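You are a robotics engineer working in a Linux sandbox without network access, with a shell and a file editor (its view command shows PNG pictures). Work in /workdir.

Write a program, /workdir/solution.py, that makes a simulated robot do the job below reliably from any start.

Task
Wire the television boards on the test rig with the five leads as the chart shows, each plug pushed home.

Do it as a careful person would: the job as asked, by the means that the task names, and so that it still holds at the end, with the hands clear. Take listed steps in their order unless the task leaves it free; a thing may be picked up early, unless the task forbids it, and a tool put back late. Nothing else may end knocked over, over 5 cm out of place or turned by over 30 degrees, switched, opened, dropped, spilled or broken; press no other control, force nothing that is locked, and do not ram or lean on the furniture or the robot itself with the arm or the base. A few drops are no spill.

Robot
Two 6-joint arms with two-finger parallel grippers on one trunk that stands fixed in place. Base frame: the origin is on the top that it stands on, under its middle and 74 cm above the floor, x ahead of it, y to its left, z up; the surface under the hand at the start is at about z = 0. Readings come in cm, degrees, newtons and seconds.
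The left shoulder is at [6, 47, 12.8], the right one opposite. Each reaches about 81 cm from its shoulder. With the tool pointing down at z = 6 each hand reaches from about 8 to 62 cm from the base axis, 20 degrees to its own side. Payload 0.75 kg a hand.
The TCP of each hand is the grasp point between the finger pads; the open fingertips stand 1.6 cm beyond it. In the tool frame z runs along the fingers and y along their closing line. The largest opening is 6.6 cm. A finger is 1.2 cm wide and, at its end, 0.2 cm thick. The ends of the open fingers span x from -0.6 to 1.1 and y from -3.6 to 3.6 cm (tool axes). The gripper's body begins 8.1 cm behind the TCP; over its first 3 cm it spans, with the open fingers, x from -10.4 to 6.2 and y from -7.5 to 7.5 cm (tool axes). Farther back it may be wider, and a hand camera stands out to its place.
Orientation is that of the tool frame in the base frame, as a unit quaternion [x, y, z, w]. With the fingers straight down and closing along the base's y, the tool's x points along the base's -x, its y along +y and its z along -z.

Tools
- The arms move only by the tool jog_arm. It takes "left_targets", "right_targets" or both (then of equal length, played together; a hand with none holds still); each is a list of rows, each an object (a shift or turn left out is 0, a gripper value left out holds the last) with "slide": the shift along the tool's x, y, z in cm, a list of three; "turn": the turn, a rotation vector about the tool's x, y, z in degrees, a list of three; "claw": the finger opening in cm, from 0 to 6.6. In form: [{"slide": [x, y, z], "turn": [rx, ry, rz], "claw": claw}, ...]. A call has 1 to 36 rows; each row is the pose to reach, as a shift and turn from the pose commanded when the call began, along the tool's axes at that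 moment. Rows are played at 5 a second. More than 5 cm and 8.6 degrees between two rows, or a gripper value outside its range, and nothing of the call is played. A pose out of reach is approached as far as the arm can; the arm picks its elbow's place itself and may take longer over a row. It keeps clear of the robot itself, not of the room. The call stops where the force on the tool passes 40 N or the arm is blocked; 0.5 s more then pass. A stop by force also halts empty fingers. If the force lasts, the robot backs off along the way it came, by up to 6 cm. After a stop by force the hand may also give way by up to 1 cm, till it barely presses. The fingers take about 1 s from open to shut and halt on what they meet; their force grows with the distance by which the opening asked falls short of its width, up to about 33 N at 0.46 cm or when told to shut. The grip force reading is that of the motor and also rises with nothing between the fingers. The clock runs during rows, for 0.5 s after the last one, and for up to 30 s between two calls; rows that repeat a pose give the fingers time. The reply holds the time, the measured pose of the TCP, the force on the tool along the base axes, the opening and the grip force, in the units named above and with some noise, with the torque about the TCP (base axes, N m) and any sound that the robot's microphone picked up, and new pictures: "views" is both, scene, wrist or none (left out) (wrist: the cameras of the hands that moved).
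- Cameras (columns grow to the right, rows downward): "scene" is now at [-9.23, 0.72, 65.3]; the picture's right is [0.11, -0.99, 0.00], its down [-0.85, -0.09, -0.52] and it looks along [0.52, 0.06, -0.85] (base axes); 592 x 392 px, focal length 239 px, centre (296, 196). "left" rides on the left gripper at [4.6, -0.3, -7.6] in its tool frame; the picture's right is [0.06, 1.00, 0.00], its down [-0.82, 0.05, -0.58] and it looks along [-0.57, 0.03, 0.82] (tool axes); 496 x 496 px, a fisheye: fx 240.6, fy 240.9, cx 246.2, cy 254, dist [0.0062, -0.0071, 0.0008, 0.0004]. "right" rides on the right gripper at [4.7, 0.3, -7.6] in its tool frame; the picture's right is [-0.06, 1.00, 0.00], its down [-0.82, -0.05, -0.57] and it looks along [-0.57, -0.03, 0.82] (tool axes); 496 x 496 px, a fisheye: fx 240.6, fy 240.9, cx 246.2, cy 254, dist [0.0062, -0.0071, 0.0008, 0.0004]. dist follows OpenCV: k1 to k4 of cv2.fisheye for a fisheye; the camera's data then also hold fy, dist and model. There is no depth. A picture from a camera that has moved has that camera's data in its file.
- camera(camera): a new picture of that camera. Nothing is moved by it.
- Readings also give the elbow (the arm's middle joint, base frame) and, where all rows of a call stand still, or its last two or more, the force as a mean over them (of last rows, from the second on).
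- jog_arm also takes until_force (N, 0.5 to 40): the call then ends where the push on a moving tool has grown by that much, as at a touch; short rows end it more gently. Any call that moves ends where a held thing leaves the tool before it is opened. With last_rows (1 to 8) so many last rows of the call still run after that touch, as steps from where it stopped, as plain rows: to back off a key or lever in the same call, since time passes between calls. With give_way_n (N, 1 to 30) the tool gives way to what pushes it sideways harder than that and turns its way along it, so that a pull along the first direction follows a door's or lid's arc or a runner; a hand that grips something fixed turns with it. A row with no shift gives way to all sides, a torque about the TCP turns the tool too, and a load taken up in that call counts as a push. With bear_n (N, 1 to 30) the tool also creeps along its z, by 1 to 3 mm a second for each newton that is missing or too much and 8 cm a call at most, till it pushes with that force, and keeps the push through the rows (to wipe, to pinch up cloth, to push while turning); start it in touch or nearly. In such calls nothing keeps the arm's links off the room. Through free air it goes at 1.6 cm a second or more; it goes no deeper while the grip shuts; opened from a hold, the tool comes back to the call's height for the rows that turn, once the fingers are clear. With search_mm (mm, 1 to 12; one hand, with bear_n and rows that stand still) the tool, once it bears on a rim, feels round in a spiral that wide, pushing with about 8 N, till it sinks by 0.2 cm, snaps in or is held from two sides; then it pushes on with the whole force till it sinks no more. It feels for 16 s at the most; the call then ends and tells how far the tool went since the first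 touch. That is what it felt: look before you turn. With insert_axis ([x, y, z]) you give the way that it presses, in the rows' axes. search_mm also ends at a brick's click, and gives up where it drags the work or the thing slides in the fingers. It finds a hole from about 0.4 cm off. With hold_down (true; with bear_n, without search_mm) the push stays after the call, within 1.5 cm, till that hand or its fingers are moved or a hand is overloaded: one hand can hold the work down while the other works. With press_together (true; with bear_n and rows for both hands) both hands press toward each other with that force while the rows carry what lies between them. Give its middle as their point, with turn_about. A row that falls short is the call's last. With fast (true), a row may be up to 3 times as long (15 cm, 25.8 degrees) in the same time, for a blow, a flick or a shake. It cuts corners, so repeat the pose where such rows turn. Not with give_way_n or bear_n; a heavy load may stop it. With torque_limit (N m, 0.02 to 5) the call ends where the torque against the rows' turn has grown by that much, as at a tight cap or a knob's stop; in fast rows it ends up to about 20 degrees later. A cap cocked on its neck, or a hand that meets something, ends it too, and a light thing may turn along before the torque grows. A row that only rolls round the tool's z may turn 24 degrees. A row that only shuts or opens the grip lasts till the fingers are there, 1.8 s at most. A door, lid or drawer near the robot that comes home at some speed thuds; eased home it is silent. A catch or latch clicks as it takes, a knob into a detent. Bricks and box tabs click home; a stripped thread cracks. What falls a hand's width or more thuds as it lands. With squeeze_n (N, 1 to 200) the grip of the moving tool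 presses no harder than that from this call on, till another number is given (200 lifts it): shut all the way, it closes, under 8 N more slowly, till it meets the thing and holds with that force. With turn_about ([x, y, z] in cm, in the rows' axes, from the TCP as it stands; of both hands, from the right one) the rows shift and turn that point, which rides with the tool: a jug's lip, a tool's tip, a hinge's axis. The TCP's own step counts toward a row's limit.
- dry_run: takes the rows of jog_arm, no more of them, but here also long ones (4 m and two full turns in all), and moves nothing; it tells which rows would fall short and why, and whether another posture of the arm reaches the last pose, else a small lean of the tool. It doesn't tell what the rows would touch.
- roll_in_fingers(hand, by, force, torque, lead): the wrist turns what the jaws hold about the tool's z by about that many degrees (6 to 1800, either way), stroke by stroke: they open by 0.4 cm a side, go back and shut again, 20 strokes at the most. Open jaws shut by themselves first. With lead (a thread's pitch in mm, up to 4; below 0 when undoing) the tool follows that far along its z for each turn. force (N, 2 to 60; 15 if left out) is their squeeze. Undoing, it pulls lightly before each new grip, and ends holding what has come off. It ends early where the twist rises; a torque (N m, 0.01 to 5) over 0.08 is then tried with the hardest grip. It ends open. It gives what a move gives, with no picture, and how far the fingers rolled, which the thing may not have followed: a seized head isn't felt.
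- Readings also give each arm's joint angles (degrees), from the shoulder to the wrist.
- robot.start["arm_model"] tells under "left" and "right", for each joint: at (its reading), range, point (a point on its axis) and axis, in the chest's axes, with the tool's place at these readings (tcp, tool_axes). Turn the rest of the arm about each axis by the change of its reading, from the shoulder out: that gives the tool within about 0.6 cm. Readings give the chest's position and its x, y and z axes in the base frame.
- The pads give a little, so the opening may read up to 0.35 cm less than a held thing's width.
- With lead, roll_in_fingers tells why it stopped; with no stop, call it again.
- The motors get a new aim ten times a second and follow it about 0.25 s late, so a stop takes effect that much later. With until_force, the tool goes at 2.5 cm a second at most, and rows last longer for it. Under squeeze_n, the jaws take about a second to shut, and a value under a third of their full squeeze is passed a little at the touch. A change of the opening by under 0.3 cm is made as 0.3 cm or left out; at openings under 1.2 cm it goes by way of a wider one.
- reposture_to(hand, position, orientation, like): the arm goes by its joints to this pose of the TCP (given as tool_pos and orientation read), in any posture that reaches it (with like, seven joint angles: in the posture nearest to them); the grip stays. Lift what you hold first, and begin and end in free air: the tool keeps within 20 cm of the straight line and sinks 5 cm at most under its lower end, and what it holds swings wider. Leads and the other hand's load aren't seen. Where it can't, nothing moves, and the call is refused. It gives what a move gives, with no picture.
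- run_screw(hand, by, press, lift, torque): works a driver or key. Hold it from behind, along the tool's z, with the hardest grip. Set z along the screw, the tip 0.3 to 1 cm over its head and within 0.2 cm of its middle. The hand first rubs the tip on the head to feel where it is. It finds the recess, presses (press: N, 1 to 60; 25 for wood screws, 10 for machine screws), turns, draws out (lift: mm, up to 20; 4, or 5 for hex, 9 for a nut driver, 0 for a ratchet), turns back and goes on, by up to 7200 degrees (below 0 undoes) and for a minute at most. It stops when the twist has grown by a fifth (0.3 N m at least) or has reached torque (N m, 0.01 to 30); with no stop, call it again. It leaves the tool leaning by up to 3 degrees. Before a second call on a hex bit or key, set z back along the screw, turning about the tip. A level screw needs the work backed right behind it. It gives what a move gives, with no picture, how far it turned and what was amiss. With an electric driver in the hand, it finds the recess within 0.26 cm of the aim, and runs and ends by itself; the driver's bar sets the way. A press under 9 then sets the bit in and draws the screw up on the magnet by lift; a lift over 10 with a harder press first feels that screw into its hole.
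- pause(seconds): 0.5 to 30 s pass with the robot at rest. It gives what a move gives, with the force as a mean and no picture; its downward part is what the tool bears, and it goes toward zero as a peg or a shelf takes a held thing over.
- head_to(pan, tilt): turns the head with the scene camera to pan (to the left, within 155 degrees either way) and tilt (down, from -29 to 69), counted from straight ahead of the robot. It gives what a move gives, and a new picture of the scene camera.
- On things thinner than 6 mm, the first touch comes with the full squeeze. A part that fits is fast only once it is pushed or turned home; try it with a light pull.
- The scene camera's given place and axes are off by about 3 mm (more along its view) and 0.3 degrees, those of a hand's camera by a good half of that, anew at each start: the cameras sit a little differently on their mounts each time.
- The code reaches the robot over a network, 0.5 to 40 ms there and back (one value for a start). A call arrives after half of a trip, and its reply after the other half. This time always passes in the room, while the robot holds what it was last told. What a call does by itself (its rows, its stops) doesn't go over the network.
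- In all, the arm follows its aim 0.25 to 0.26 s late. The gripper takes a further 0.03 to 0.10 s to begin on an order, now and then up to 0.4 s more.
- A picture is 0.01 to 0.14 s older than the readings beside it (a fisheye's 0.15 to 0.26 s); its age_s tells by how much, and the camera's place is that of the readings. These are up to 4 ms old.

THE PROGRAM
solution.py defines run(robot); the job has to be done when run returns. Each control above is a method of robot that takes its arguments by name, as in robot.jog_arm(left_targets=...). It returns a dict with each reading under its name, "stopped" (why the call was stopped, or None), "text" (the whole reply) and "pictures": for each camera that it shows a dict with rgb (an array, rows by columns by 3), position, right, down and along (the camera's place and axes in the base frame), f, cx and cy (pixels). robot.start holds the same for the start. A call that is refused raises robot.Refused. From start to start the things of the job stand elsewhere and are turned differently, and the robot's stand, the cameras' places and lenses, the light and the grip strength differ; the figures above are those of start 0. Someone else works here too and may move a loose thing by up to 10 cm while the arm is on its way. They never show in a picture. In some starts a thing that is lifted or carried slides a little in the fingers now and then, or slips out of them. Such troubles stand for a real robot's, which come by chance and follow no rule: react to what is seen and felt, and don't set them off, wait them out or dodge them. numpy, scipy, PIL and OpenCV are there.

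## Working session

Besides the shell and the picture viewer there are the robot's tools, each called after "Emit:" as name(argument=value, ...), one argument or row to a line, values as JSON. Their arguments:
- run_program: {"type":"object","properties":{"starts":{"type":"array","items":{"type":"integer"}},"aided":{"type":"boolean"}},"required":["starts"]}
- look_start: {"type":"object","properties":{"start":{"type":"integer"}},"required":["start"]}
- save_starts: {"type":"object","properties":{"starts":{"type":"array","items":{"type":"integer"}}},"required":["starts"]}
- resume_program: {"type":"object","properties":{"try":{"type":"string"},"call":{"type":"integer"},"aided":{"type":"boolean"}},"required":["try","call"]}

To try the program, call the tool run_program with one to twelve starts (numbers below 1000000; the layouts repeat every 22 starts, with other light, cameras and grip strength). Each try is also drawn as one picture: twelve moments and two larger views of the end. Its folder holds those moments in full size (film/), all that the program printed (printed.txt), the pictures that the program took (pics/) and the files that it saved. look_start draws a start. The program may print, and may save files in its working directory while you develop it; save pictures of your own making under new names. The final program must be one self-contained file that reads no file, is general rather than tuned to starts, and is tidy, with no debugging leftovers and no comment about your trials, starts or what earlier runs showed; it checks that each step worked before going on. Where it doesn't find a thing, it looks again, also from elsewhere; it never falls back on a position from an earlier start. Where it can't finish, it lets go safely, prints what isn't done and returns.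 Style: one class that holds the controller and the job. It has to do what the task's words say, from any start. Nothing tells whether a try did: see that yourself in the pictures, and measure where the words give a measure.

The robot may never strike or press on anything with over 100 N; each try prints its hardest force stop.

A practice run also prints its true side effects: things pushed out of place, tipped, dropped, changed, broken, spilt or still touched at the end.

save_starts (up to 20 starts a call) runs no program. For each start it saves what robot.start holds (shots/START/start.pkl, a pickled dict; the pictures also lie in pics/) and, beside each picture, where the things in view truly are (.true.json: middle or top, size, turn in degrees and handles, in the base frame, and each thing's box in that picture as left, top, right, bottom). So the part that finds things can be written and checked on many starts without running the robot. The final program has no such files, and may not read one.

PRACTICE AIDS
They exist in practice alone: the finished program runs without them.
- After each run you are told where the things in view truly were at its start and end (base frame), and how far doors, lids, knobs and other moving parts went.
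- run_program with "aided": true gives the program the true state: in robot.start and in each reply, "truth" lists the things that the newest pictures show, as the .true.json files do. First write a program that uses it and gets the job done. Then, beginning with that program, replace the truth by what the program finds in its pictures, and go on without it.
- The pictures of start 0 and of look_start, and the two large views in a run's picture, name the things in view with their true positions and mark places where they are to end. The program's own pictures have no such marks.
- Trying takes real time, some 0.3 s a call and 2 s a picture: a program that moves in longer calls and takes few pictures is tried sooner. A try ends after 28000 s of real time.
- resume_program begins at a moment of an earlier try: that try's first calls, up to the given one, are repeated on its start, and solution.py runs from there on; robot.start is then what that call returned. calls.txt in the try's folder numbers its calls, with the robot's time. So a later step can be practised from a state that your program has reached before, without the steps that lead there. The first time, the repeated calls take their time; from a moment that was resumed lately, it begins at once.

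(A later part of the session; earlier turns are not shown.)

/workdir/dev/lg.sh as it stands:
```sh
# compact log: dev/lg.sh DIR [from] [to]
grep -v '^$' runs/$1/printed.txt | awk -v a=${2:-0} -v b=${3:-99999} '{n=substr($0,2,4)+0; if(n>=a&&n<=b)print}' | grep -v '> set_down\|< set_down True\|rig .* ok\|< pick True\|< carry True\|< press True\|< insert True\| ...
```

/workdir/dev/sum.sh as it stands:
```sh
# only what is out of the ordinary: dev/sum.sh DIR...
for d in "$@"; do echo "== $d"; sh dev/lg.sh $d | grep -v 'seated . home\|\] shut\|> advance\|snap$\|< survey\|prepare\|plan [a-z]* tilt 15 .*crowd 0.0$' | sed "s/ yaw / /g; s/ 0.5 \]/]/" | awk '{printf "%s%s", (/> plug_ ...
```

```bash
cd /workdir && ls && ls runs | tail -8 && wc -l src/* && sh dev/sum.sh 013_start3 2>&1 | head -150
```

```text
dev
final.py
pics
runs
shots
solution.py
src
start0
010_start3
010_start5
011_start1
012_start0
012_start11
013_start0
013_start14
013_start3
  628 src/10_head.py
  244 src/20_class.py
  394 src/30_job.py
 1266 total
== 013_start3

[ 10] > lay_aside green [-7.8, -14.2, -2.6, -20.4]  ;[ 24] > lay_down right green [-7. 2.39] 15.0
[ 33] > plug_in blue [-11.02 -8.71] 14.1 6
[ 71] > plug_in blue [ -5.31 -16.97] -29.5 7
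[105] > plug_in yellow [-11.63 -21.47] -30.6 5  ;[120] held BAD 22 0.85 d [ 0.15 -0.01 -0.07] [ 0.02 -20.36 -0. ] toe [ 0.22 -0. -0.07] tilt -5 w 1.27  ;[120] < insert FAILED  ;[120] > lay_down right yellow [-8. -2.47] -0.0
[132] > plug_in yellow [-8.25 -2.51] 1.5 5
[171] > plug_in yellow [-14.08 -21.99] -65.4 8
[207] > plug_in green [-6.92 2.09] 23.5 9
[240] > plug_in green [-10.21 2.35] 57.4 4  ;[273] OVER red black
[273] > lay_aside red [-7.8, -14.2, -2.6, -20.4, 2.6, -26.2, 15.1, 7.8, 26.4, 20.0]  ;[285] move F [-10.83, 9.82, 30.13] miss [-0.11 0.04 0.26]   ;[287] > lay_down left red [-13. 37.4 0.5] 15.0  ;[289] GO FAILED [-0.82 -1.69 1.23] None  ;[299] GO FAILED [-1.64 -1.41 1.05] None  ;[303] GO FAILED [-1.5 -1.67 0.87] None  ;[307] GO FAILED [-1.97 -1.67 1.38] None  ;[311] GO FAILED [-1.69 -1.27 1.33] None  ;[315] GO FAILED [-0.58 -1.56 1.23] None
[333] > plug_in black [-5.33 26.51] 5.8 2  ;[338] GO FAILED [-1.36 -1.31 0.59] None  ;[338] < pick FAILED  ;[342] GO FAILED [-1.38 -1.34 0.72] None  ;[346] GO FAILED [-1.64 -1.47 0.89] None  ;[350] GO FAILED [-1.31 -1.73 0.89] None  ;[354] GO FAILED [-2.1 -1.65 1.4 ] None  ;[358] GO FAILED [-1.68 -1.28 1.35] None  ;[362] GO FAILED [-0.63 -1.57 1.12] None
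[380] > plug_in black [-5.35 26.51] 6.4 2  ;[385] GO FAILED [-1.25 -1.36 0.72] None  ;[385] < pick FAILED  ;[389] GO FAILED [-1.28 -1.39 0.85] None  ;[393] GO FAILED [-1.59 -1.59 0.97] None  ;[397] GO FAILED [-1.29 -1.73 1.05] None  ;[401] GO FAILED [-2.17 -1.69 1.15] None  ;[405] GO FAILED [-1.68 -1.26 1. ] None  ;[410] OVER red black
[410] > lay_aside red [-7.8, -14.2, -2.6, -20.4, 2.6, -26.2, 15.1, 7.8, 26.4, 20.1]  ;[414] GO FAILED [-1.27 -1.48 0.61] None  ;[418] GO FAILED [-0.78 -1.72 0.76] None  ;[422] GO FAILED [-1.48 -1.58 0.77] None  ;[426] GO FAILED [-1.17 -1.34 1.01] None  ;[435] GO FAILED [-2.17 -1.53 1.09] None  ;[440] rig left BAD 0 0.0 [0. 0. 0.] [0. 0. 0.] at [-12.24 44.7 18.97]  ;[444] GO FAILED [-2.03 -1.14 0.99] None  ;[445] UNREACHABLE left [-13.94 35.24 1.95] left hand would fall short: row 2 (row 2: the arm would meet the robot's body; short by 4.7 cm and 0.0 degrees; no clear posture reaches the last p  ;[446] UNREACHABLE left [-14.23 35.16 1.99] left hand would fall short: row 2 (row 2: the arm would meet the robot's body; short by 5.5 cm and 0.0 degrees; no clear posture reaches the last p  ;[447] UNREACHABLE left [-13.65 35.32 1.86] left hand would fall short: row 2 (row 2: the arm would meet 
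[469] > lay_aside red [-7.8, -14.2, -2.6, -20.4, 2.6, -26.2, 15.1, 7.8, 26.4, 20.0]  ;[473] GO FAILED [-1.25 -1.5 0.8 ] None  ;[482] GO FAILED [-1.37 -0.98 0.83] None  ;[482] < pick FAILED  ;[490] GO FAILED [-1.76 -1.48 0.9 ] None  ;[494] GO FAILED [-1.35 -1.7 0.84] None  ;[498] GO FAILED [-1.99 -1.63 1.27] None  ;[502] GO FAILED [-1.64 -1.22 0.89] None  ;[507] OVER red black
[507] > lay_aside red [-7.8, -14.2, -2.6, -20.4, 2.6, -26.2, 15.1, 7.8, 26.5, 20.1]  ;[511] GO FAILED [-1.19 -1.48 0.63] None  ;[520] GO FAILED [-1.38 -0.96 0.79] None  ;[520] < pick FAILED  ;[528] GO FAILED [-1.68 -1.43 0.85] None  ;[532] GO FAILED [-1.31 -1.61 0.74] None  ;[536] GO FAILED [-2.1 -1.65 1.13] None  ;[540] GO FAILED [-1.7 -1.22 0.99] None
[545] > plug_in black [-4.2 20.07] 10.0 3  ;[549] GO FAILED [-1.69 -1.29 0.49] None  ;[549] < pick FAILED  ;[553] GO FAILED [-1.65 -1.44 0.82] None  ;[557] GO FAILED [-1.82 -1.36 0.61] None  ;[561] GO FAILED [-1.29 -1.68 0.84] None  ;[565] GO FAILED [-1.98 -1.72 1.07] None  ;[569] GO FAILED [-1.63 -1.35 1.1 ] None
[574] > plug_in black [-4.22 20.06] 9.8 3  ;[578] GO FAILED [-1.64 -1.44 0.71] None  ;[578] < pick FAILED  ;[582] GO FAILED [-1.72 -1.43 0.88] None  ;[586] GO FAILED [-1.63 -1.45 0.87] None  ;[590] GO FAILED [-1.3 -1.73 0.92] None  ;[594] GO FAILED [-2.16 -1.85 1.11] None  ;[598] GO FAILED [-1.76 -1.18 0.95] None
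[603] > plug_in black [-4.21 20.08] 9.9 3  ;[607] GO FAILED [-1.66 -1.44 0.64] None  ;[607] < pick FAILED  ;[611] GO FAILED [-1.72 -1.36 0.85] None  ;[615] GO FAILED [-1.64 -1.46 0.85] None  ;[619] GO FAILED [-1.24 -1.76 0.9 ] None  ;[623] GO FAILED [-2.05 -1.73 1.16] None  ;[627] GO FAILED [-1.69 -1.28 1.04] None  ;[631] GO FAILED [-0.63 -1.67 0.95] None
[649] > plug_in black [-5.36 26.53] 5.9 2  ;[654] GO FAILED [-1.19 -1.46 0.69] None  ;[654] < pick FAILED  ;[658] GO FAILED [-1.32 -1.47 0.74] None  ;[662] GO FAILED [-1.6 -1.47 0.78] None  ;[666] GO FAILED [-1.25 -1.71 0.75] None  ;[670] GO FAILED [-2.11 -1.56 0.57] None  ;[674] GO FAILED [-1.71 -1.32 0.99] None
[679] > plug_in black [-4.21 20.04] 10.2 3  ;[683] GO FAILED [-1.48 -1.45 0.71] None  ;[683] < pick FAILED  ;[687] GO FAILED [-1.68 -1.45 0.88] None  ;[691] GO FAILED [-1.01 -1.62 0.87] None  ;[695] GO FAILED [-0.72 -1.76 0.92] None  ;[699] GO FAILED [-1.58 -1.68 0.83] None  ;[703] GO FAILED [-1.13 -1.31 1.03] None  ;[712] GO FAILED [-2.32 -1.56 1.06] None  ;[717] rig left BAD 6 0.4 [0. 0. 0.] [0. 0. 0.] at [-12.32 43.96 18.84]  ;[721] GO FAILED [-2.2 -1.14 0.95] None
[721] > plug_in red [-13.81 35.45] 16.3 0  ;[722] UNREACHABLE left [-13.98 35.4 1.95] left hand would fall short: row 2 (row 2: the arm would meet the robot's body; short by 5.1 cm and 0.0 degrees; no clear posture reaches the last po  ;[723] UNREACHABLE left [-14.27 35.32 1.99] left hand would fall short: row 2 (row 2: the arm would meet the robot's body; short by 5.3 cm and 0.0 degrees; no clear posture reaches the last p  ;[724] UNREACHABLE left [-13.69 35.49 1.86] left hand would fall short: row 2 (row 2: the arm would meet the robot's body; short by 3.9 cm and 0.0 degrees; no clear posture reaches the last p  ;[725] UNREACHABLE left [-14.49 35.26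 1.97] left hand would fall short: row 1, 2 (row 1: the arm would meet the robot's body; short by 0.4 cm and 1.0 degrees; no clear posture reaches the las  ;[725] NO PLAN  ;[729] GO FAILED [-1.08 -1.53 0.79] None
[734] > plug_in red [-14.41 23.] -16.3 1  ;[738] GO FAILED [-1.45 -1.08 0.9 ] None  ;[738] < pick FAILED  ;[746] GO FAILED [-1.17 -1.46 0.71] None  ;[750] GO FAILED [-0.68 -1.71 0.88] None  ;[754] GO FAILED [-1.53 -1.61 0.72] None  ;[758] GO FAILED [-1.24 -1.29 0.91] None  ;[767] GO FAILED [-2.28 -1.42 1.19] None  ;[772] rig left BAD 5 0.36 [0. 0. 0.] [0. 0. 0.] at [-12.25 44.07 18.76]  ;[776] GO FAILED [-2.1 -1.12 0.91] None
[776] > plug_in red [-13.85 35.5] 16.7 0  ;[777] UNREACHABLE left [-14.02 35.45 1.95] left hand would fall short: row 2 (row 2: the arm would meet the robot's body; short by 5.1 cm and 0.0 degrees; no clear posture reaches the last p  ;[778] UNREACHABLE left [-14.31 35.36 1.99] left hand would fall short: row 2 (row 2: the arm would meet the robot's body; short by 5.3 cm and 0.0 degrees; no clear posture reaches the last p  ;[779] UNREACHABLE left [-13.73 35.53 1.86] left hand would fall short: row 2 (row 2: the arm would meet the robot's body; short by 4.0 cm and 0.0 degrees; no clear posture reaches the last p  ;[780] UNREACHABLE left [-14.53 35.29 1.97] left hand would fall short: row 1, 2 (row 1: the arm would meet the robot's body; short by 0.4 cm and 1.0 degrees; no clear posture reaches the las  ;[780] NO PLAN  ;[784] GO FAILED [-1.08 -1.51 0.88] None
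[789] > plug_in red [-14.39 23.02] -16.7 1  ;[793] GO FAILED [-1.3 -0.99 0.73] None  ;[793] < pick FAILED  ;[801] GO FAILED [-1.27 -1.45 0.57] None  ;[805] GO FAILED [-0.73 -1.75 0.74] None  ;[809] GO FAILED [-1.56 -1.62 0.54] None
[814] > plug_in red [-14.35 23.15] -20.1 1  ;[818] GO FAILED [-1.36 -0.91 0.68] None  ;[818] < pick FAILED  ;[822] GO FAILED [-1.46 -1.01 1.03] None
[827] > plug_in red [-14.4 23.1 0.5] -17.9 1  ;[831] GO FAILED [-1.35 -0.97 0.87] None  ;[831] < pick FAILED  ;[839] GO FAILED [-1.16 -1.53 0.78] None  ;[843] GO FAILED [-0.87 -1.74 0.84] None  ;[847] GO FAILED [-1.43 -1.69 0.79] None
[852] > plug_in red [-14.36 23.15] -20.0 1  ;[856] GO FAILED [-1.43 -0.72 0.59] None  ;[856] < pick FAILED  ;[883] GO FAILED [-1.69 -1.49 0.81] None  ;[887] GO FAILED [-1.24 -1.69 0.78] None  ;[891] GO FAILED [-2.05 -1.64 1.02] None  ;[895] GO FAILED [-1.62 -1.22 0.95] None
[900] > plug_in black [-4.21 20.07] 11.0 3  ;[904] GO FAILED [-1.55 -1.37 0.57] None  ;[904] < pick FAILED  ;[908] GO FAILED [-1.67 -1.44 0.7 ] None  ;[912] GO FAILED [-1.72 -1.52 0.9 ] None  ;[916] GO FAILED [-1.25 -1.64 0.81] None  ;[920] GO FAILED [-1.97 -1.64 1.16] None  ;[924] GO FAILED [-1.59 -1.23 0.96] None
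[929] > plug_in black [-4.21 20.05] 10.3 3  ;[933] GO FAILED [-1.59 -1.34 0.69] None  ;[933] < pick FAILED  ;[937] GO FAILED [-1.58 -1.46 0.79] None  ;[941] GO FAILED [-1.53 -1.45 0.87] None  ;[945] GO FAILED [-1.33 -1.79 0.76] None  ;[949] GO FAILED [-1.96 -1.61 1.17] None  ;[953] GO FAILED [-1.56 -1.17 0.99] None
[958] > plug_in black [-4.22 20.06] 12.3 3  ;[962] GO FAILED [-1.66 -1.42 0.57] None  ;[962] < pick FAILED  ;[966] GO FAILED [-1.51 -1.46 0.89] None  ;[970] GO FAILED [-1.6 -1.59 0.84] None  ;[974] GO FAILED [-1.37 -1.68 0.95] None  ;[978] GO FAILED [-2.01 -1.71 1.17] None  ;[982] GO FAILED [-1.63 -1.26 1.11] None
[987] > plug_in black [-4.21 20.05] 9.8 3  ;[991] GO FAILED [-1.6 -1.41 0.86] None  ;[991] < pick FAILED  ;[995] GO FAILED [-1.66 -1.5 0.82] None  ;[999] GO FAILED [-1.63 -1.38 0.84] None  ;[1003] GO FAILED [-1.27 -1.78 0.88] None  ;[1007] GO FAILED [-2.1 -1.64 0.84] None  ;[1011] GO FAILED [-1.58 -1.17 1.07] None
[1016] > plug_in black [-4.22 20.07] 9.9 3  ;[1020] GO FAILED [-1.45 -1.39 0.7 ] None  ;[1020] < pick FAILED  ;[1024] GO FAILED [-1.63 -1.35 0.79] None  ;[1028] GO FAILED [-1.11 -1.53 0.7 ] None
[1033] > plug_in red [-14.41 23.03] -16.9 1  ;[1037] GO FAILED [-1.28 -0.85 0.76] None  ;[1037] < pick FAILED
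[1046] > plug_in red [-14.42 23.08] -17.7 1  ;[1050] GO FAILED [-1.4 -0.99 0.78] None  ;[1050] < pick FAILED  ;[1058] GO FAILED [-1.2 -1.44 0.73] None
[1063] > plug_in red [-14.41 23.02] -17.3 1  ;[1067] GO FAILED [-1.34 -0.98 0.76] None  ;[1067] < pick FAILED
[1076] > plug_in red [-14.39 23.08] -17.6 1  ;[1080] GO FAILED [-1.49 -1.04 0.8 ] None  ;[1080] < pick FAILED  ;[1088] GO FAILED [-1.15 -1.56 0.76] None
[1093] > plug_in red [-14.41 23.01] -16.9 1  ;[1097] GO FAILED [-1.25 -0.93 0.7 ] None  ;[1097] < pick FAILED  ;Not done: black plug in socket 3, black plug in socket 4, red plug in socket 1, red plug in socket 2
```

```bash
cd /workdir && cat src/10_head.py
```

```text
"""Wire the television boards on the test rig as the chart shows.

The head camera reads the chart and finds the rig and the loose plugs.  The hand
cameras then do the fine work: a model of the rig's edges tells where the hand
truly is, and a model of the plug tells how the plug lies or is held.

Lengths are in cm, angles in radians unless named otherwise, poses are 4 x 4
matrices.  The job is done in the rig's frame: x = 0 is the plane of the
sockets' faces with x pointing into them, y = 0 the middle of the main board and
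z = 0 the table.  A plug's frame sits in the middle of its body, x toward its tip.
"""
from collections import Counter
from functools import lru_cache
from types import SimpleNamespace

import cv2
import numpy as np
from numpy.lib.stride_tricks import sliding_window_view
from scipy.ndimage import gaussian_filter1d
from scipy.signal import find_peaks
from scipy.spatial.transform import Rotation

DEG = np.pi / 180
HANDS = ("left", "right")

# The rig; sockets are counted from the left, as on the chart.
SOCKET_Y = (29.41, 21.05, 15.14, 7.82, 2.61, -2.61, -7.82, -14.15, -20.36, -26.17)
WIDE_SOCKETS = (2, 3, 6, 7)
MOUTH_Z = 3.83
FACE_X = 0.08  # where a held plug's tip is seen to be when it meets a socket's mouth
HOME_X = -1.0  # where a plug is once it is home
RIG_ENDS = (-31.0, 35.5)
NAME_PLATES = ((26.04, 32.82), (11.96, 24.24), (-10.09, 10.09),
               (-16.84, -11.40), (-22.66, -18.04), (-28.50, -23.84))

# The leads: the hue of each as a direction among the colours, and its plugs' widths.
HUES = {"red": (2, -1, -1), "yellow": (1.05, 0.8, -1.85), "green": (-1.3, 1.7, -0.4),
        "blue": (-1.35, -0.3, 1.65), "black": None}
BODY_WIDTH = {"red": 1.4, "yellow": 1.4, "green": 1.4, "blue": 1.7, "black": 1.7}
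BODY_HALF_LENGTH = 1.0
BODY_HALF_HEIGHT = 0.5
TIP_END = 1.7
YAWS = np.arange(-180, 180, 7.5) * DEG  # the headings under which a plug is sought
LOOP_LENGTH = 15.0  # how far a lead's loop reaches behind its plugs

# The ways a loose plug may lie, the first one flat, the others held up by cords: rise, roll and nose-down pitch.
LIES = ((0, 0, 0), (0.4, 0, 18), (0.3, 18, 0), (0.3, -18, 0), (0.4, 0, -15), (1.0, 0, 35), (2.2, 0, 20))

# A finger's outline as its hand camera sees it: tool axes, y counted from the pad.
FINGER_HEEL, FINGER_TOE = (0.848, 0.034, 1.764), (-0.138, -0.009, 1.644)
FINGER_FRONT, FINGER_BACK = (-2.864, 0.755, -5.882), (1.636, 2.07, -2.46)
FINGER_OUTLINE = (FINGER_BACK, FINGER_HEEL, FINGER_TOE, FINGER_FRONT, (-2.2, 0.75, -7.6),
                  (1.6, 3.3, -7.6), (2.4, 3.2, -5.4), (2.2, 4.2, -3.4))

# The joints from shoulder to wrist: stiffness (N cm per radian), half the play that friction leaves, and the
# sag under the arm's weight; the last two with the tool 45 cm from the shoulder, and their growth per 15 cm more.
JOINT_STIFFNESS = np.array([1.28, 5.5, 4.3, 1.15, 2.4, 0.15]) * 100 / DEG
JOINT_PLAY = np.array([[0.19, 0.68, 0.38, 0.08, 0.11, 0.13], [0, 0.24, 0.06, 0, 0, 0]]) * DEG
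JOINT_SAG = np.array([[0, -0.74, -0.70, -0.17, 0, 0], [0, -0.41, 0.04, 0, 0, 0]]) * DEG

# How far an arm's readings may be off: joint zeros, the rig's place and turn,
# and a rest at the tool that holds only near the pose where it was seen.
ERROR_SPREAD = np.r_[np.array([0.7, 0.7, 0.7, 3.5, 3.5, 3.5]) * DEG, 0.8, 0.8, 0.3, 1.2 * DEG,
                     0.14, 0.14, 0.14, 0.45 * DEG, 0.45 * DEG, 0.45 * DEG]

OPEN = 6.6
TRAVEL_Z = 13.0
SURVEY_Z = 18.0
CARRY_Z = 6.2  # a plug carried this high clears the leads that are plugged in
CORD_ROOM = 5.0  # what the fingers need beside a lead that is plugged in
TILT = 15 * DEG  # forward lean of the fingers, which lets the hand camera see the sockets' faces


# ---------------------------------------------------------------- poses

def pose(shift=(0, 0, 0), turn=(0, 0, 0)):
    """The pose with this origin and this rotation vector."""
    matrix = np.eye(4)
    matrix[:3, :3] = cv2.Rodrigues(np.array(turn, float))[0]
    matrix[:3, 3] = shift
    return matrix


def framed(origin, axes):
    """The pose with this origin and these three axes."""
    return pose(origin, Rotation.from_matrix(np.transpose(axes)).as_rotvec())


def twist(matrix):
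    """A pose's origin and rotation vector as one vector of six."""
    return np.r_[matrix[:3, 3], Rotation.from_matrix(matrix[:3, :3]).as_rotvec()]


def inverse(matrix):
    result = np.eye(4)
    result[:3, :3] = matrix[:3, :3].T
    result[:3, 3] = -matrix[:3, :3].T @ matrix[:3, 3]
    return result


def apply(matrix, points):
    return np.asarray(points, float) @ matrix[:3, :3].T + matrix[:3, 3]


def heading(matrix):
    """The turn of a pose about the vertical, taken from its y axis."""
    return np.arctan2(-matrix[0, 1], matrix[1, 1])


def hand_pose(point, yaw=0.0, tilt=TILT):
    """The tool at a point, fingers down and leaning forward, its camera behind them."""
    return pose(point, (0, 0, yaw)) @ pose(turn=(0, np.pi - tilt, 0))


def grip_pose(tilt):
    """The tool in a plug's frame: the fingertips beside its body, their heels level with its underside."""
    heel, toe = apply(hand_pose((0, 0, 0), tilt=tilt), (FINGER_HEEL, FINGER_TOE))
    return hand_pose((-0.08 - (heel[0] + toe[0]) / 2, 0, 0.03 - BODY_HALF_HEIGHT - min(heel[2], toe[2])), tilt=tilt)


def home_pose(socket):
    return pose((HOME_X, SOCKET_Y[socket], MOUTH_Z))


def squared(plug):
    """A plug's pose without the slight roll and pitch that are no more than a fit's noise."""
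    return pose(plug[:3, 3], (0, 0, heading(plug))) if plug[2, 2] > np.cos(7 * DEG) else plug


def apart(first, second):
    """The distance between two poses over the table."""
    return np.hypot(*(first[:2, 3] - second[:2, 3]))


def in_loop(point, plugs):
    """Whether a point lies inside the loop that a loose lead makes behind these two plugs."""
    corners = [apply(plug, (x, 0, 0))[:2] for plug in plugs for x in (0, -LOOP_LENGTH)]
    hull = cv2.convexHull(np.array(corners, np.float32)) if len(plugs) == 2 else None
    return hull is not None and cv2.pointPolygonTest(hull, tuple(map(float, point[:2])), True) > -0.7


def centred(plug):
    """A plug's pose in the tool's frame once the closing fingers have squared it up."""
    along = unit(plug[:3, 0] * (1, 0, 1))
    return framed(plug[:3, 3] * (1, 0, 1), [along, (0, 1, 0), np.cross(along, (0, 1, 0))])


def between(start, end, share):
    step = twist(inverse(start) @ end) * share
    return start @ pose(step[:3], step[3:])


def steps_between(start, end, length, angle):
    """The poses after each of the equal steps, no longer than given, that lead from start to end."""
    whole = twist(inverse(start) @ end)
    count = int(np.ceil(max(np.linalg.norm(whole[:3]) / length, np.linalg.norm(whole[3:]) / angle, 1)))
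    return [between(start, end, (k + 1) / count) for k in range(count)]


def as_row(step):
    """A step of the tool as a row for jog_arm."""
    step = twist(step)
    return {"slide": step[:3].tolist(), "turn": (step[3:] / DEG).tolist()}


def unit(vectors):
    vectors = np.asarray(vectors, float)
    return vectors / np.maximum(np.linalg.norm(vectors, axis=-1, keepdims=True), 1e-12)


# ---------------------------------------------------------------- pictures

def camera_pose(picture):
    """The camera's pose in the base frame, as given with the picture."""
    return framed(picture["position"], [picture["right"], picture["down"], picture["along"]])


def project(picture, points):
    """The pixels of points given in the camera's frame."""
    focal = np.array([picture["f"], picture.get("fy", picture["f"])])
    centre = np.array([picture["cx"], picture["cy"]])
    if picture.get("model") != "fisheye":
        return points[..., :2] / np.maximum(points[..., 2:], 1e-3) * focal + centre
    radius = np.maximum(np.hypot(points[..., 0], points[..., 1]), 1e-9)
    angle = np.arctan2(radius, points[..., 2])
    bent = angle * np.polyval([*picture["dist"][::-1], 1.0], angle ** 2)
    return points[..., :2] * (bent / radius)[..., None] * focal + centre


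def sample(image, pixels, interpolation=cv2.INTER_LINEAR):
    """An image's values on a grid of pixel positions; zero outside it."""
    pixels = pixels.astype(np.float32)
    return cv2.remap(image, pixels[..., 0], pixels[..., 1], interpolation)


def ramp(values, low, high):
    return np.clip((values - low) / (high - low), 0, 1)


def closed(image, size):
    """An image with its dark gaps filled that are narrower than so many pixels."""
    return cv2.morphologyEx(image, cv2.MORPH_CLOSE, cv2.getStructuringElement(cv2.MORPH_ELLIPSE, (round(size) | 1,) * 2))


def make_view(picture, camera, clear):
    """A picture with its camera's pose and the mask of its usable pixels, white balanced."""
    rgb = picture["rgb"].astype(np.float32)
    usable = rgb[clear]
    level = usable.mean(1)
    pale = (level > np.percentile(level, 40)) & (np.ptp(usable, axis=1) < 0.3 * level) & (usable.max(1) < 252)
    white = np.median(usable[pale] if pale.sum() > 200 else usable, axis=0)
    rgb *= 160 / np.maximum(white, 1)
    return SimpleNamespace(picture=picture, camera=camera, clear=clear, rgb=rgb, grey=rgb.mean(2))


def plane_view(view, frame, xs, ys):
    """A view's colours and usable mask on the grid xs by ys of a frame's plane z = 0."""
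    grid = np.stack(np.broadcast_arrays(xs[:, None], ys[None, :], 0.0), -1)
    pixels = project(view.picture, apply(inverse(view.camera) @ frame, grid))
    return sample(view.rgb, pixels), sample(view.clear.astype(np.float32), pixels) > 0.99


def tint(rgb, colour):
    """How much of a lead's hue each pixel holds (for black: how dark it is), in grey levels."""
    if HUES[colour] is None:
        return -rgb.mean(-1)
    return rgb @ unit(HUES[colour]).astype(np.float32)


def saturation(rgb, colour):
    """A pixel's tint relative to its brightness, less what it holds of other hues."""
    level = rgb.mean(-1)
    chroma = np.linalg.norm(rgb - level[..., None], axis=-1)
    along = tint(rgb, colour)
    across = np.sqrt(np.maximum(chroma ** 2 - along ** 2, 0))
    return (along - 1.2 * across) / (level + 25)


# ---------------------------------------------------------------- edge models

def edge_rows(start, end, faces, inward, spacing, channel=0, weight=1.0):
    """Sample points of one edge: place, direction, both faces' normals, brighter side, channel, weight."""
    start, end = np.array(start, float), np.array(end, float)
    count = max(1, round(np.linalg.norm(end - start) / spacing))
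    return [np.r_[start + (end - start) * (k + 1) / (count + 1), unit(end - start), *faces, inward, channel, weight]
            for k in range(count)]


def box_rows(box, spacing, open_back=False, **kind):
    """The edges of a box that is brighter than what lies around it."""
    box, axes, rows = np.array(box, float), np.eye(3), []
    for axis, first, second in ((0, 1, 2), (1, 0, 2), (2, 0, 1)):
        for i, j in ((0, 0), (0, 1), (1, 0), (1, 1)):
            if open_back is not False and first == 0 and i == open_back:
                continue
            ends = box.copy()
            ends[:, first], ends[:, second] = box[i, first], box[j, second]
            faces = (axes[first] * (2 * i - 1), axes[second] * (2 * j - 1))
            rows += edge_rows(*ends, faces, -faces[0] - faces[1], spacing, **kind)
    return rows


def edge_model(rows, boxes=()):
    rows = np.array(rows)
    return SimpleNamespace(points=rows[:, :3], along=rows[:, 3:6], faces=rows[:, 6:12].reshape(-1, 2, 3),
                           inward=rows[:, 12:15], channel=rows[:, 15].astype(int), weight=rows[:, 16],
                           boxes=np.array(boxes, float).reshape(-1, 2, 3))


def rig_model(plugged=()):
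    """The sockets, their label blocks and the name plates; plugs in the given sockets hide a part."""
    rows, boxes = [], []
    flat = ((-1, 0, 0), (1, 0, 0))
    for socket, y in enumerate(SOCKET_Y):
        block, label = ((0, y - 1.05, 3.0), (1.49, y + 1.05, 4.68)), ((1.49, y - 2.27, 3.0), (3.06, y + 2.27, 4.64))
        rows += box_rows(block, 0.4, open_back=1) + box_rows(label, 0.5, weight=0.8)
        boxes += [block, label]
        half = 0.634 if socket in WIDE_SOCKETS else 0.478
        for side in (-1, 1):
            z = MOUTH_Z + side * 0.322
            rows += edge_rows((0, y - half, z), (0, y + half, z), flat, (0, 0, side), 0.25, weight=1.5)
            rows += edge_rows((0, y + side * half, 3.51), (0, y + side * half, 4.15), flat, (0, side, 0), 0.3, weight=1.5)
        if socket in plugged:
            boxes += [((-2.2, y - 0.95, 3.25), (-0.03, y + 0.95, 4.45)), ((-6, y - 0.5, 3.0), (-2.2, y + 0.5, 4.2))]
    for low, high in NAME_PLATES:
        rows += edge_rows((0.395, low, 0.94), (0.395, high, 0.94), flat, (0, 0, -1), 0.6, weight=0.8)
        for y, side in ((low, 1), (high, -1)):
            rows += edge_rows((0.395, y, 0.05), (0.395, y, 0.9), flat, (0, side, 0), 0.4, weight=0.8)
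    return edge_model(rows, boxes)


def plug_model(colour, seated=False):
    """A plug's body, told by its tint (channel 1), and its pale tip unless a socket hides that."""
    half = BODY_WIDTH[colour] / 2
    body = ((-0.985, -half + 0.015, -0.475), (0.985, half - 0.015, 0.475))
    tip = ((0.985, -half + 0.3, -0.215), (TIP_END, half - 0.3, 0.215))
    sleeve = ((-2.5, -0.4, -0.36), (-0.985, 0.4, 0.36))
    rows = box_rows(body, 0.22, channel=1) + ([] if seated else box_rows(tip, 0.22, open_back=0))
    return edge_model(rows, (body, tip, sleeve))


def finger_points(points, opening, side):
    return (np.array(points, float) + (0, opening / 2, 0)) * (1, side, 1)


def finger_model(opening):
    """The dark fingers' outlines in the tool's frame."""
    rows, flat = [], ((1, 0, 0), (-1, 0, 0))
    for side in (-1, 1):
        back, heel, toe, front = finger_points(FINGER_OUTLINE[:4], opening, side)
        rows += edge_rows(toe, front, flat, (0, -side, 0), 0.5) + edge_rows(heel, toe, flat, (0, -side, 0), 0.4)
        rows += edge_rows(heel, 0.85 * back + 0.15 * heel, flat, (0, side, 0), 0.35)
    return edge_model(rows)


def lens_mask(picture):
    """The pixels that a camera's lens covers."""
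    rows, columns = np.indices(picture["rgb"].shape[:2])
    if picture.get("model") != "fisheye":
        return rows >= 0
    return np.hypot(columns - picture["cx"], rows - picture["cy"]) < 255


def hand_mask(picture, mount, opening, margin=2):
    """The pixels of a hand camera that the hand itself leaves free."""
    covered = np.zeros(picture["rgb"].shape[:2], np.uint8)
    for side in (-1, 1):
        corners = finger_points(FINGER_OUTLINE, opening, side)
        outline = np.linspace(corners, np.roll(corners, -1, 0), 12, axis=1).reshape(-1, 3)
        cv2.fillPoly(covered, [project(picture, apply(inverse(mount), outline)).round().astype(np.int32)], 1)
    around = np.linspace(-9, 9, 25)[:, None] * (0, 1, 0) + (-2.3, 0, -6.3)
    rim = project(picture, apply(inverse(mount), around)).round().astype(np.int32)
    cv2.fillPoly(covered, [np.r_[rim, rim[::-1] + (0, 400)].astype(np.int32)], 1)
< truncated lines 334-367 >
    index = index[clear[cell[index, 1], cell[index, 0]]]
    index = index[~behind_boxes(model.points[index], eye, model.boxes)]
    points, pixels = model.points[index], pixels[index]
    along = project(view.picture, apply(to_camera, points + 0.01 * model.along[index])) - pixels
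    inward = project(view.picture, apply(to_camera, points + 0.01 * model.inward[index])) - pixels
    normals = unit(along[:, ::-1] * (1, -1))
    normals *= np.where((normals * inward).sum(1) < 0, -1, 1)[:, None]
    return index, pixels, normals, facing[index].min(1) < 0.12


def edge_offsets(channels, which, pixels, normals, signed, reach):
    """For each point, how far along its normal the nearest clear edge lies, and that edge's slope."""
    steps = np.arange(-reach - 3, reach + 3.01, 0.5)
    sideways = np.linspace(-1.8, 1.8, 4)[None, None, :, None] * (normals[:, ::-1] * (1, -1))[:, None, None]
    grid = (pixels[:, None, None] + steps[None, :, None, None] * normals[:, None, None] + sideways)
    profiles = np.array([sample(image, grid.reshape(len(pixels), -1, 2), cv2.INTER_CUBIC) for image in channels])
    rows = np.arange(len(pixels))
    profiles = profiles[np.where(signed, which, 0), rows].reshape(len(pixels), len(steps), -1).mean(2)
    slope = 2 * gaussian_filter1d(profiles, 1.6, axis=1, order=1)
    slope = np.where(signed[:, None], slope, np.abs(slope))
    middle = slope[:, 1:-1]
    peaks = (middle >= slope[:, :-2]) & (middle > slope[:, 2:]) & (np.abs(steps[1:-1]) <= reach) & (middle > 0)
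    merit = np.where(peaks, np.sqrt(np.abs(middle)) * np.exp(-(steps[1:-1] / reach) ** 2), 0)
    best = merit.argmax(1) + 1
    before, peak, after = slope[rows, best - 1], slope[rows, best], slope[rows, best + 1]
    offsets = steps[best] + 0.25 * (before - after) / np.minimum(before - 2 * peak + after, -1e-6)
    found = merit.max(1) > 0
    return np.where(found, offsets, 0), np.where(found, peak, 0)


def best_shift(channels, clear, model, edges, span, rolls):
    """The pixels to which a shift and one of the rolls best lay the edge points on the picture's edges."""
    index, pixels, normals, signed = edges
    slopes = []
    for image in channels:
        smooth = cv2.GaussianBlur(image, (0, 0), 1.2)
        slopes.append([np.pad(cv2.Sobel(smooth, cv2.CV_32F, *order) * clear / 8, span + 40) for order in ((1, 0), (0, 1))])
    middle, size = pixels.mean(0), 2 * span + 1
    near = 1 - 0.15 * (np.hypot(*(np.indices((size, size)) - span)) / span) ** 2
    best_score, best_pixels = -np.inf, pixels
    for roll in rolls:
        rolled = middle + (pixels - middle) @ pose(turn=(0, 0, roll))[:2, :2].T
        score = np.zeros((size, size), np.float32)
        for k, (u, v), normal, known in zip(index, rolled.round().astype(int) + 40, normals, signed):
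            across, down = (part[v:v + size, u:u + size] for part in slopes[model.channel[k] if known else 0])
            slope = np.tanh((across * normal[0] + down * normal[1]) / 9)
            score += model.weight[k] * (slope if known else 0.5 * np.abs(slope))
        score *= near
        if score.max() > best_score:
            v, u = np.unravel_index(score.argmax(), score.shape)
            best_score, best_pixels = score.max(), rolled + (u - span, v - span)
    return best_pixels


def fit_model(view, model, place, prior, channels=None, clear=None, span=0, rolls=(0,), reaches=(4, 3, 2, 2)):
    """The twist that lays a model on a view's edges.

    place(twist) gives the pose that takes the model into the camera's frame, and prior is the
    twist's covariance.  With span, the model is first sought that many pixels around.  The
    result holds the twist, its covariance, and the number and share of edge points that agree.
    """
    channels = channels or [view.grey]
    clear = view.clear if clear is None else clear
    stiffness, state = np.linalg.inv(prior), np.zeros(6)
    result = SimpleNamespace(twist=state, covariance=prior, count=0, share=0.0)

    def settle(state, points, pixels, normals, weights, scale):
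        def misses(state):
            return ((project(view.picture, apply(place(state), points)) - pixels) * normals).sum(1)
        for _ in range(3):
            miss = misses(state)
            slopes = np.array([(misses(state + step) - miss) / 1e-5 for step in np.eye(6) * 1e-5])
            trust = weights / (1 + (miss / scale) ** 2) / 0.7 ** 2
            information = (slopes * trust) @ slopes.T + stiffness
            state = state - np.linalg.solve(information, slopes @ (trust * miss) + stiffness @ state)
        return state, np.linalg.inv(information), misses(state)

    for reach in ((None,) if span else ()) + tuple(reaches):
        index, pixels, normals, signed = edges = visible_edges(view, model, place(state), clear)
        if len(index) < 8:
            return result
        points = model.points[index]
        if reach is None:
            moved = best_shift(channels, clear, model, edges, span, rolls)
            both = np.repeat(np.eye(2), len(index), 0)
            state = settle(state, np.r_[points, points], np.r_[moved, moved], both, np.full(len(both), 2 / len(index)), 1e3)[0]
            continue
        offsets, slopes = edge_offsets(channels, model.channel[index], pixels, normals, signed, reach)
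        weights = model.weight[index] * ramp(slopes, 1.5, 10) * np.where(signed, 1, 0.6)
        state, covariance, miss = settle(state, points, pixels + offsets[:, None] * normals, normals, weights, reach / 3.5)
    agree = (np.abs(miss) < 1.0) & (slopes > 3) & signed
    return SimpleNamespace(twist=state, covariance=covariance, count=int(agree.sum()), share=agree.sum() / max(signed.sum(), 1))


def fit_plug(view, colour, guess, spread, seated=False, **search):
    """A plug's pose near a guess, with the fit; spread is the guess's doubt along the plug's axes and, in degrees, about them."""
    to_camera = inverse(view.camera) @ guess
    prior = np.diag(np.square(np.multiply(spread, (1, 1, 1, DEG, DEG, DEG))))
    fit = fit_model(view, plug_model(colour, seated), lambda x: to_camera @ pose(x[:3], x[3:]), prior,
                    [view.grey, tint(view.rgb, colour)], **search)
    fit.pose = guess @ pose(fit.twist[:3], fit.twist[3:])
    return fit


# ---------------------------------------------------------------- finding things

def find_rig(view):
    """The rig's pose in the frame of the view's camera pose, from its blue main board and its edges."""
    xs, ys = np.arange(15, 70, 0.25), np.arange(-45, 45, 0.25)
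    rgb, _ = plane_view(view, pose((0, 0, 3.0)), xs, ys)
    blue = ((rgb[..., 2] - rgb[..., 0]) / (rgb.mean(2) + 25) > 0.25).astype(np.uint8)
    blue = cv2.morphologyEx(cv2.morphologyEx(blue, cv2.MORPH_CLOSE, np.ones((5, 5))), cv2.MORPH_OPEN, np.ones((7, 7)))
    count, labels, stats, _ = cv2.connectedComponentsWithStats(blue)
    if count < 2:
        return None
    rows, columns = np.nonzero(labels == 1 + stats[1:, cv2.CC_STAT_AREA].argmax())
    if not 17 < np.ptp(ys[columns]) < 25:
        return None
    guess = pose((np.percentile(xs[rows], 98) - 11.3, (ys[columns].min() + ys[columns].max()) / 2, 0))
    to_camera = inverse(view.camera) @ guess
    prior = np.diag(np.square((2, 2, 0.01, 1e-4, 1e-4, 8 * DEG)))
    fit = fit_model(view, rig_model(), lambda x: to_camera @ pose(x[:3], x[3:]), prior,
                    span=7, rolls=np.arange(-8, 8.1, 1.0) * DEG, reaches=(1.5, 1.5))
    return guess @ pose(fit.twist[:3], fit.twist[3:]) if fit.share > 0.3 else None


def read_chart(view):
    """Each lead's two sockets, from the chart's rows in which all ten line ends run side by side."""
    chart = pose((15, 0, 0), (0, -55 * DEG, 0))
    rgb, _ = plane_view(view, chart, np.arange(5, 24, 0.25), np.arange(48, -48, -0.15))
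    rgb = cv2.blur(rgb, (1, 4))
    paper = cv2.morphologyEx(rgb, cv2.MORPH_CLOSE, np.ones((1, 17)))
    coloured, votes = [colour for colour in HUES if HUES[colour]], Counter()
    for row in cv2.blur((paper - rgb) / np.maximum(paper, 100), (5, 1)):
        inks = row[find_peaks(row.max(1), height=0.15, distance=14)[0]]
        for first in range(len(inks) - len(SOCKET_Y) + 1):
            ink = inks[first:first + len(SOCKET_Y)]
            tints = np.array([tint(-ink, colour) for colour in coloured]) / ink.max(1)
            palest = np.argsort(tints.max(0))[:2]
            ports = tuple("black" if socket in palest else coloured[best] for socket, best in enumerate(tints.argmax(0)))
            votes[ports] += all(ports.count(colour) == 2 for colour in HUES)
    ports, count = max(votes.items(), key=lambda vote: vote[1], default=((), 0))
    if count < 3 or count < 0.7 * sum(votes.values()):
        return None
    return {colour: [socket for socket, port in enumerate(ports) if port == colour] for colour in HUES}


@lru_cache
def plug_kernels(colour, step):
    """For each of YAWS, the masks of a plug from above: its body, the shape around that, and its tip."""
    reach = np.arange(-round(3.2 / step), round(3.2 / step) + 1) * step
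    x, y = (part.reshape(-1, 1) for part in np.meshgrid(reach, reach, indexing="ij"))
    along, across = x * np.cos(YAWS) + y * np.sin(YAWS), np.abs(y * np.cos(YAWS) - x * np.sin(YAWS))
    half = BODY_WIDTH[colour] / 2

    def strip(back, front, inner, outer):
        mask = ramp(np.min([along - back, front - along, across - inner, outer - across], axis=0), -step / 2, step / 2)
        return mask / mask.sum(0)

    cord = strip(-2.9, -1.3, -1, 0.2) - strip(-2.9, -1.5, 0.65, 1.1)
    shape = 0.35 * cord - 0.6 * strip(-0.9, 0.9, half + 0.35, half + 0.8) - 0.3 * strip(1.35, 2.4, -1, half)
    return strip(-0.85, 0.85, -1, half - 0.12), shape, strip(1.2, 1.65, -1, half - 0.35)


def lead_map(view, colour, frame, xs, ys):
    """On a grid in a frame's plane: how surely each cell shows a lead's colour, and how much lighter than the table it is."""
    step = xs[1] - xs[0]
    rgb, seen = plane_view(view, frame, xs, ys)
    x, y, _ = np.moveaxis(apply(frame, np.stack(np.broadcast_arrays(xs[:, None], ys[None, :], 0.0), -1)), -1, 0)
    seen &= (x < 0.3) | (y < RIG_ENDS[0]) | (y > RIG_ENDS[1])
    grey = np.where(seen, rgb.mean(2), 0).astype(np.float32)
    table = closed(cv2.morphologyEx(grey, cv2.MORPH_OPEN, np.ones((round(1.1 / step) | 1,) * 2)), 3.2 / step)
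    light = grey / np.maximum(table, 20)
    if HUES[colour] is None:
        match = ramp(1 - light, 0.12, 0.38) * (1 - ramp(np.ptp(rgb, axis=2) / (grey + 25), 0.16, 0.3))
    else:
        match = ramp(saturation(rgb, colour), 0.03, 0.15)
    return (match * seen).astype(np.float32), light


def find_plugs(view, colour, xs, ys):
    """The plugs of a colour that lie on the table within the grid xs by ys, as (score, pose), best first."""
    step = round(xs[1] - xs[0], 3)
    match, light = lead_map(view, colour, pose((0, 0, 0.7)), xs, ys)
    pale = ramp(light, 0.8, 1.3) * (1 - match)
    match = np.maximum(match, 0.9 * closed(match, (BODY_WIDTH[colour] + 0.2) / step))  # glare leaves only a body's outline
    i, j = np.nonzero(cv2.blur(match, (round(1.1 / step) | 1,) * 2) > 0.6)
    body, shape, tip = plug_kernels(colour, step)
    size = round(np.sqrt(len(body)))
    match, pale = (sliding_window_view(np.pad(image, size // 2), (size, size))[i, j].reshape(-1, size ** 2) for image in (match, pale))
    filled = match @ body
    scores, found = np.where(filled > 0.6, filled + match @ shape + 0.25 * pale @ tip, 0), []
    while scores.max(initial=0) > 0.75 and len(found) < 5:
        cell, yaw = np.unravel_index(scores.argmax(), scores.shape)
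        found.append((scores[cell, yaw], pose((xs[i[cell]], ys[j[cell]], BODY_HALF_HEIGHT), (0, 0, YAWS[yaw]))))
        scores[np.hypot(i - i[cell], j - j[cell]) * step < 1.8] = 0
    return found


def at_height(view, point, z):
    """The point at height z that a view shows in the same place as the given one."""
    eye = view.camera[:3, 3]
    return eye + (point - eye) * (eye[2] - z) / (eye[2] - point[2])


def fit_loose_plug(view, colour, flat):
    """The best fit among the ways to lie that look like this flat pose from the camera."""
    best = None
    for rise, roll, pitch in LIES:
        guess = pose(at_height(view, flat[:3, 3], flat[2, 3] + rise), (0, 0, heading(flat))) @ pose(turn=(roll * DEG, pitch * DEG, 0))
        spread = (0.3, 0.3, 0.12, 5, 3, 8) if best is None else (0.4, 0.4, 0.45, 9, 9, 8)
        fit = fit_plug(view, colour, guess, spread, span=6, rolls=np.arange(-8, 9, 4) * DEG, reaches=(3, 2, 2))
        fit.merit = fit.share if best is None else fit.share - 0.08
        if best is None or fit.merit > best.merit:
            best = fit
        if best.merit > 0.85:
            break
    return best


def spot_plugs(view, colour, centre, radius):
    """The fits of the loose plugs of a colour that a hand camera shows around a place, best first."""
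    xs = np.arange(centre[0] - radius, min(centre[0] + radius, 7), 0.13)
    ys = np.arange(centre[1] - radius, centre[1] + radius, 0.13)
    fits = []
    for score, flat in find_plugs(view, colour, xs, ys):
        fit = fit_loose_plug(view, colour, flat)
        fit.score, fit.merit = score, score + fit.merit
        fit.flat = pose(at_height(view, fit.pose[:3, 3], BODY_HALF_HEIGHT), (0, 0, heading(fit.pose)))
        if fit.count >= 16 and fit.merit > 1.75:
            fits.append(fit)
    return sorted(fits, key=lambda fit: -fit.merit)


def lies_over(view, colour, plug, other):
    """Whether the cord behind a plug of this colour is seen to pass over the cord of the other colour."""
    xs, ys, maps, runs = np.arange(-LOOP_LENGTH, -1.2, 0.06), np.arange(-5, 5, 0.06), [], []
    for cord in (colour, other):
        match = cv2.GaussianBlur(lead_map(view, cord, squared(plug) @ pose((0, 0, -0.1)), xs, ys)[0], (0, 0), 1)
        around = np.zeros_like(match)
        for angle in np.arange(0, 180, 10) * DEG:
            shifts = np.outer((-22, -12, 12, 22), (np.cos(angle), np.sin(angle))).round().astype(int)
            around = np.maximum(around, np.min([np.roll(match, shift, (0, 1)) for shift in shifts], axis=0))
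        maps.append(match)
        runs.append(cv2.GaussianBlur(around, (0, 0), 1.5))
    crossing = runs[0] * runs[1]
    weight = np.maximum(crossing - 0.7 * crossing.max(), 0)
    return crossing.max() > 0.15 and (weight * (maps[0] - maps[1])).sum() > 0


def way_past_cords(view, plug, colours, opening):
    """How far beside a plug the fingers have to come down so that no hanging cord gets between them."""
    xs, ys = np.arange(-3, 3, 0.1), np.arange(-8, 8, 0.1)
    above = pose((*plug[:2, 3], 3.1), (0, 0, heading(plug)))
    cords = np.zeros(len(ys), bool)
    for colour in colours:
        cords |= (lead_map(view, colour, above, xs, ys)[0][np.abs(xs + 0.7) < 1] > 0.95).mean(0) > 0.1
    for aside in sorted(np.arange(-3.6, 3.61, 0.3), key=abs):
        if not cords[np.abs(ys - aside) < opening / 2 + 0.6].any():
            return aside
    return 0.0
```

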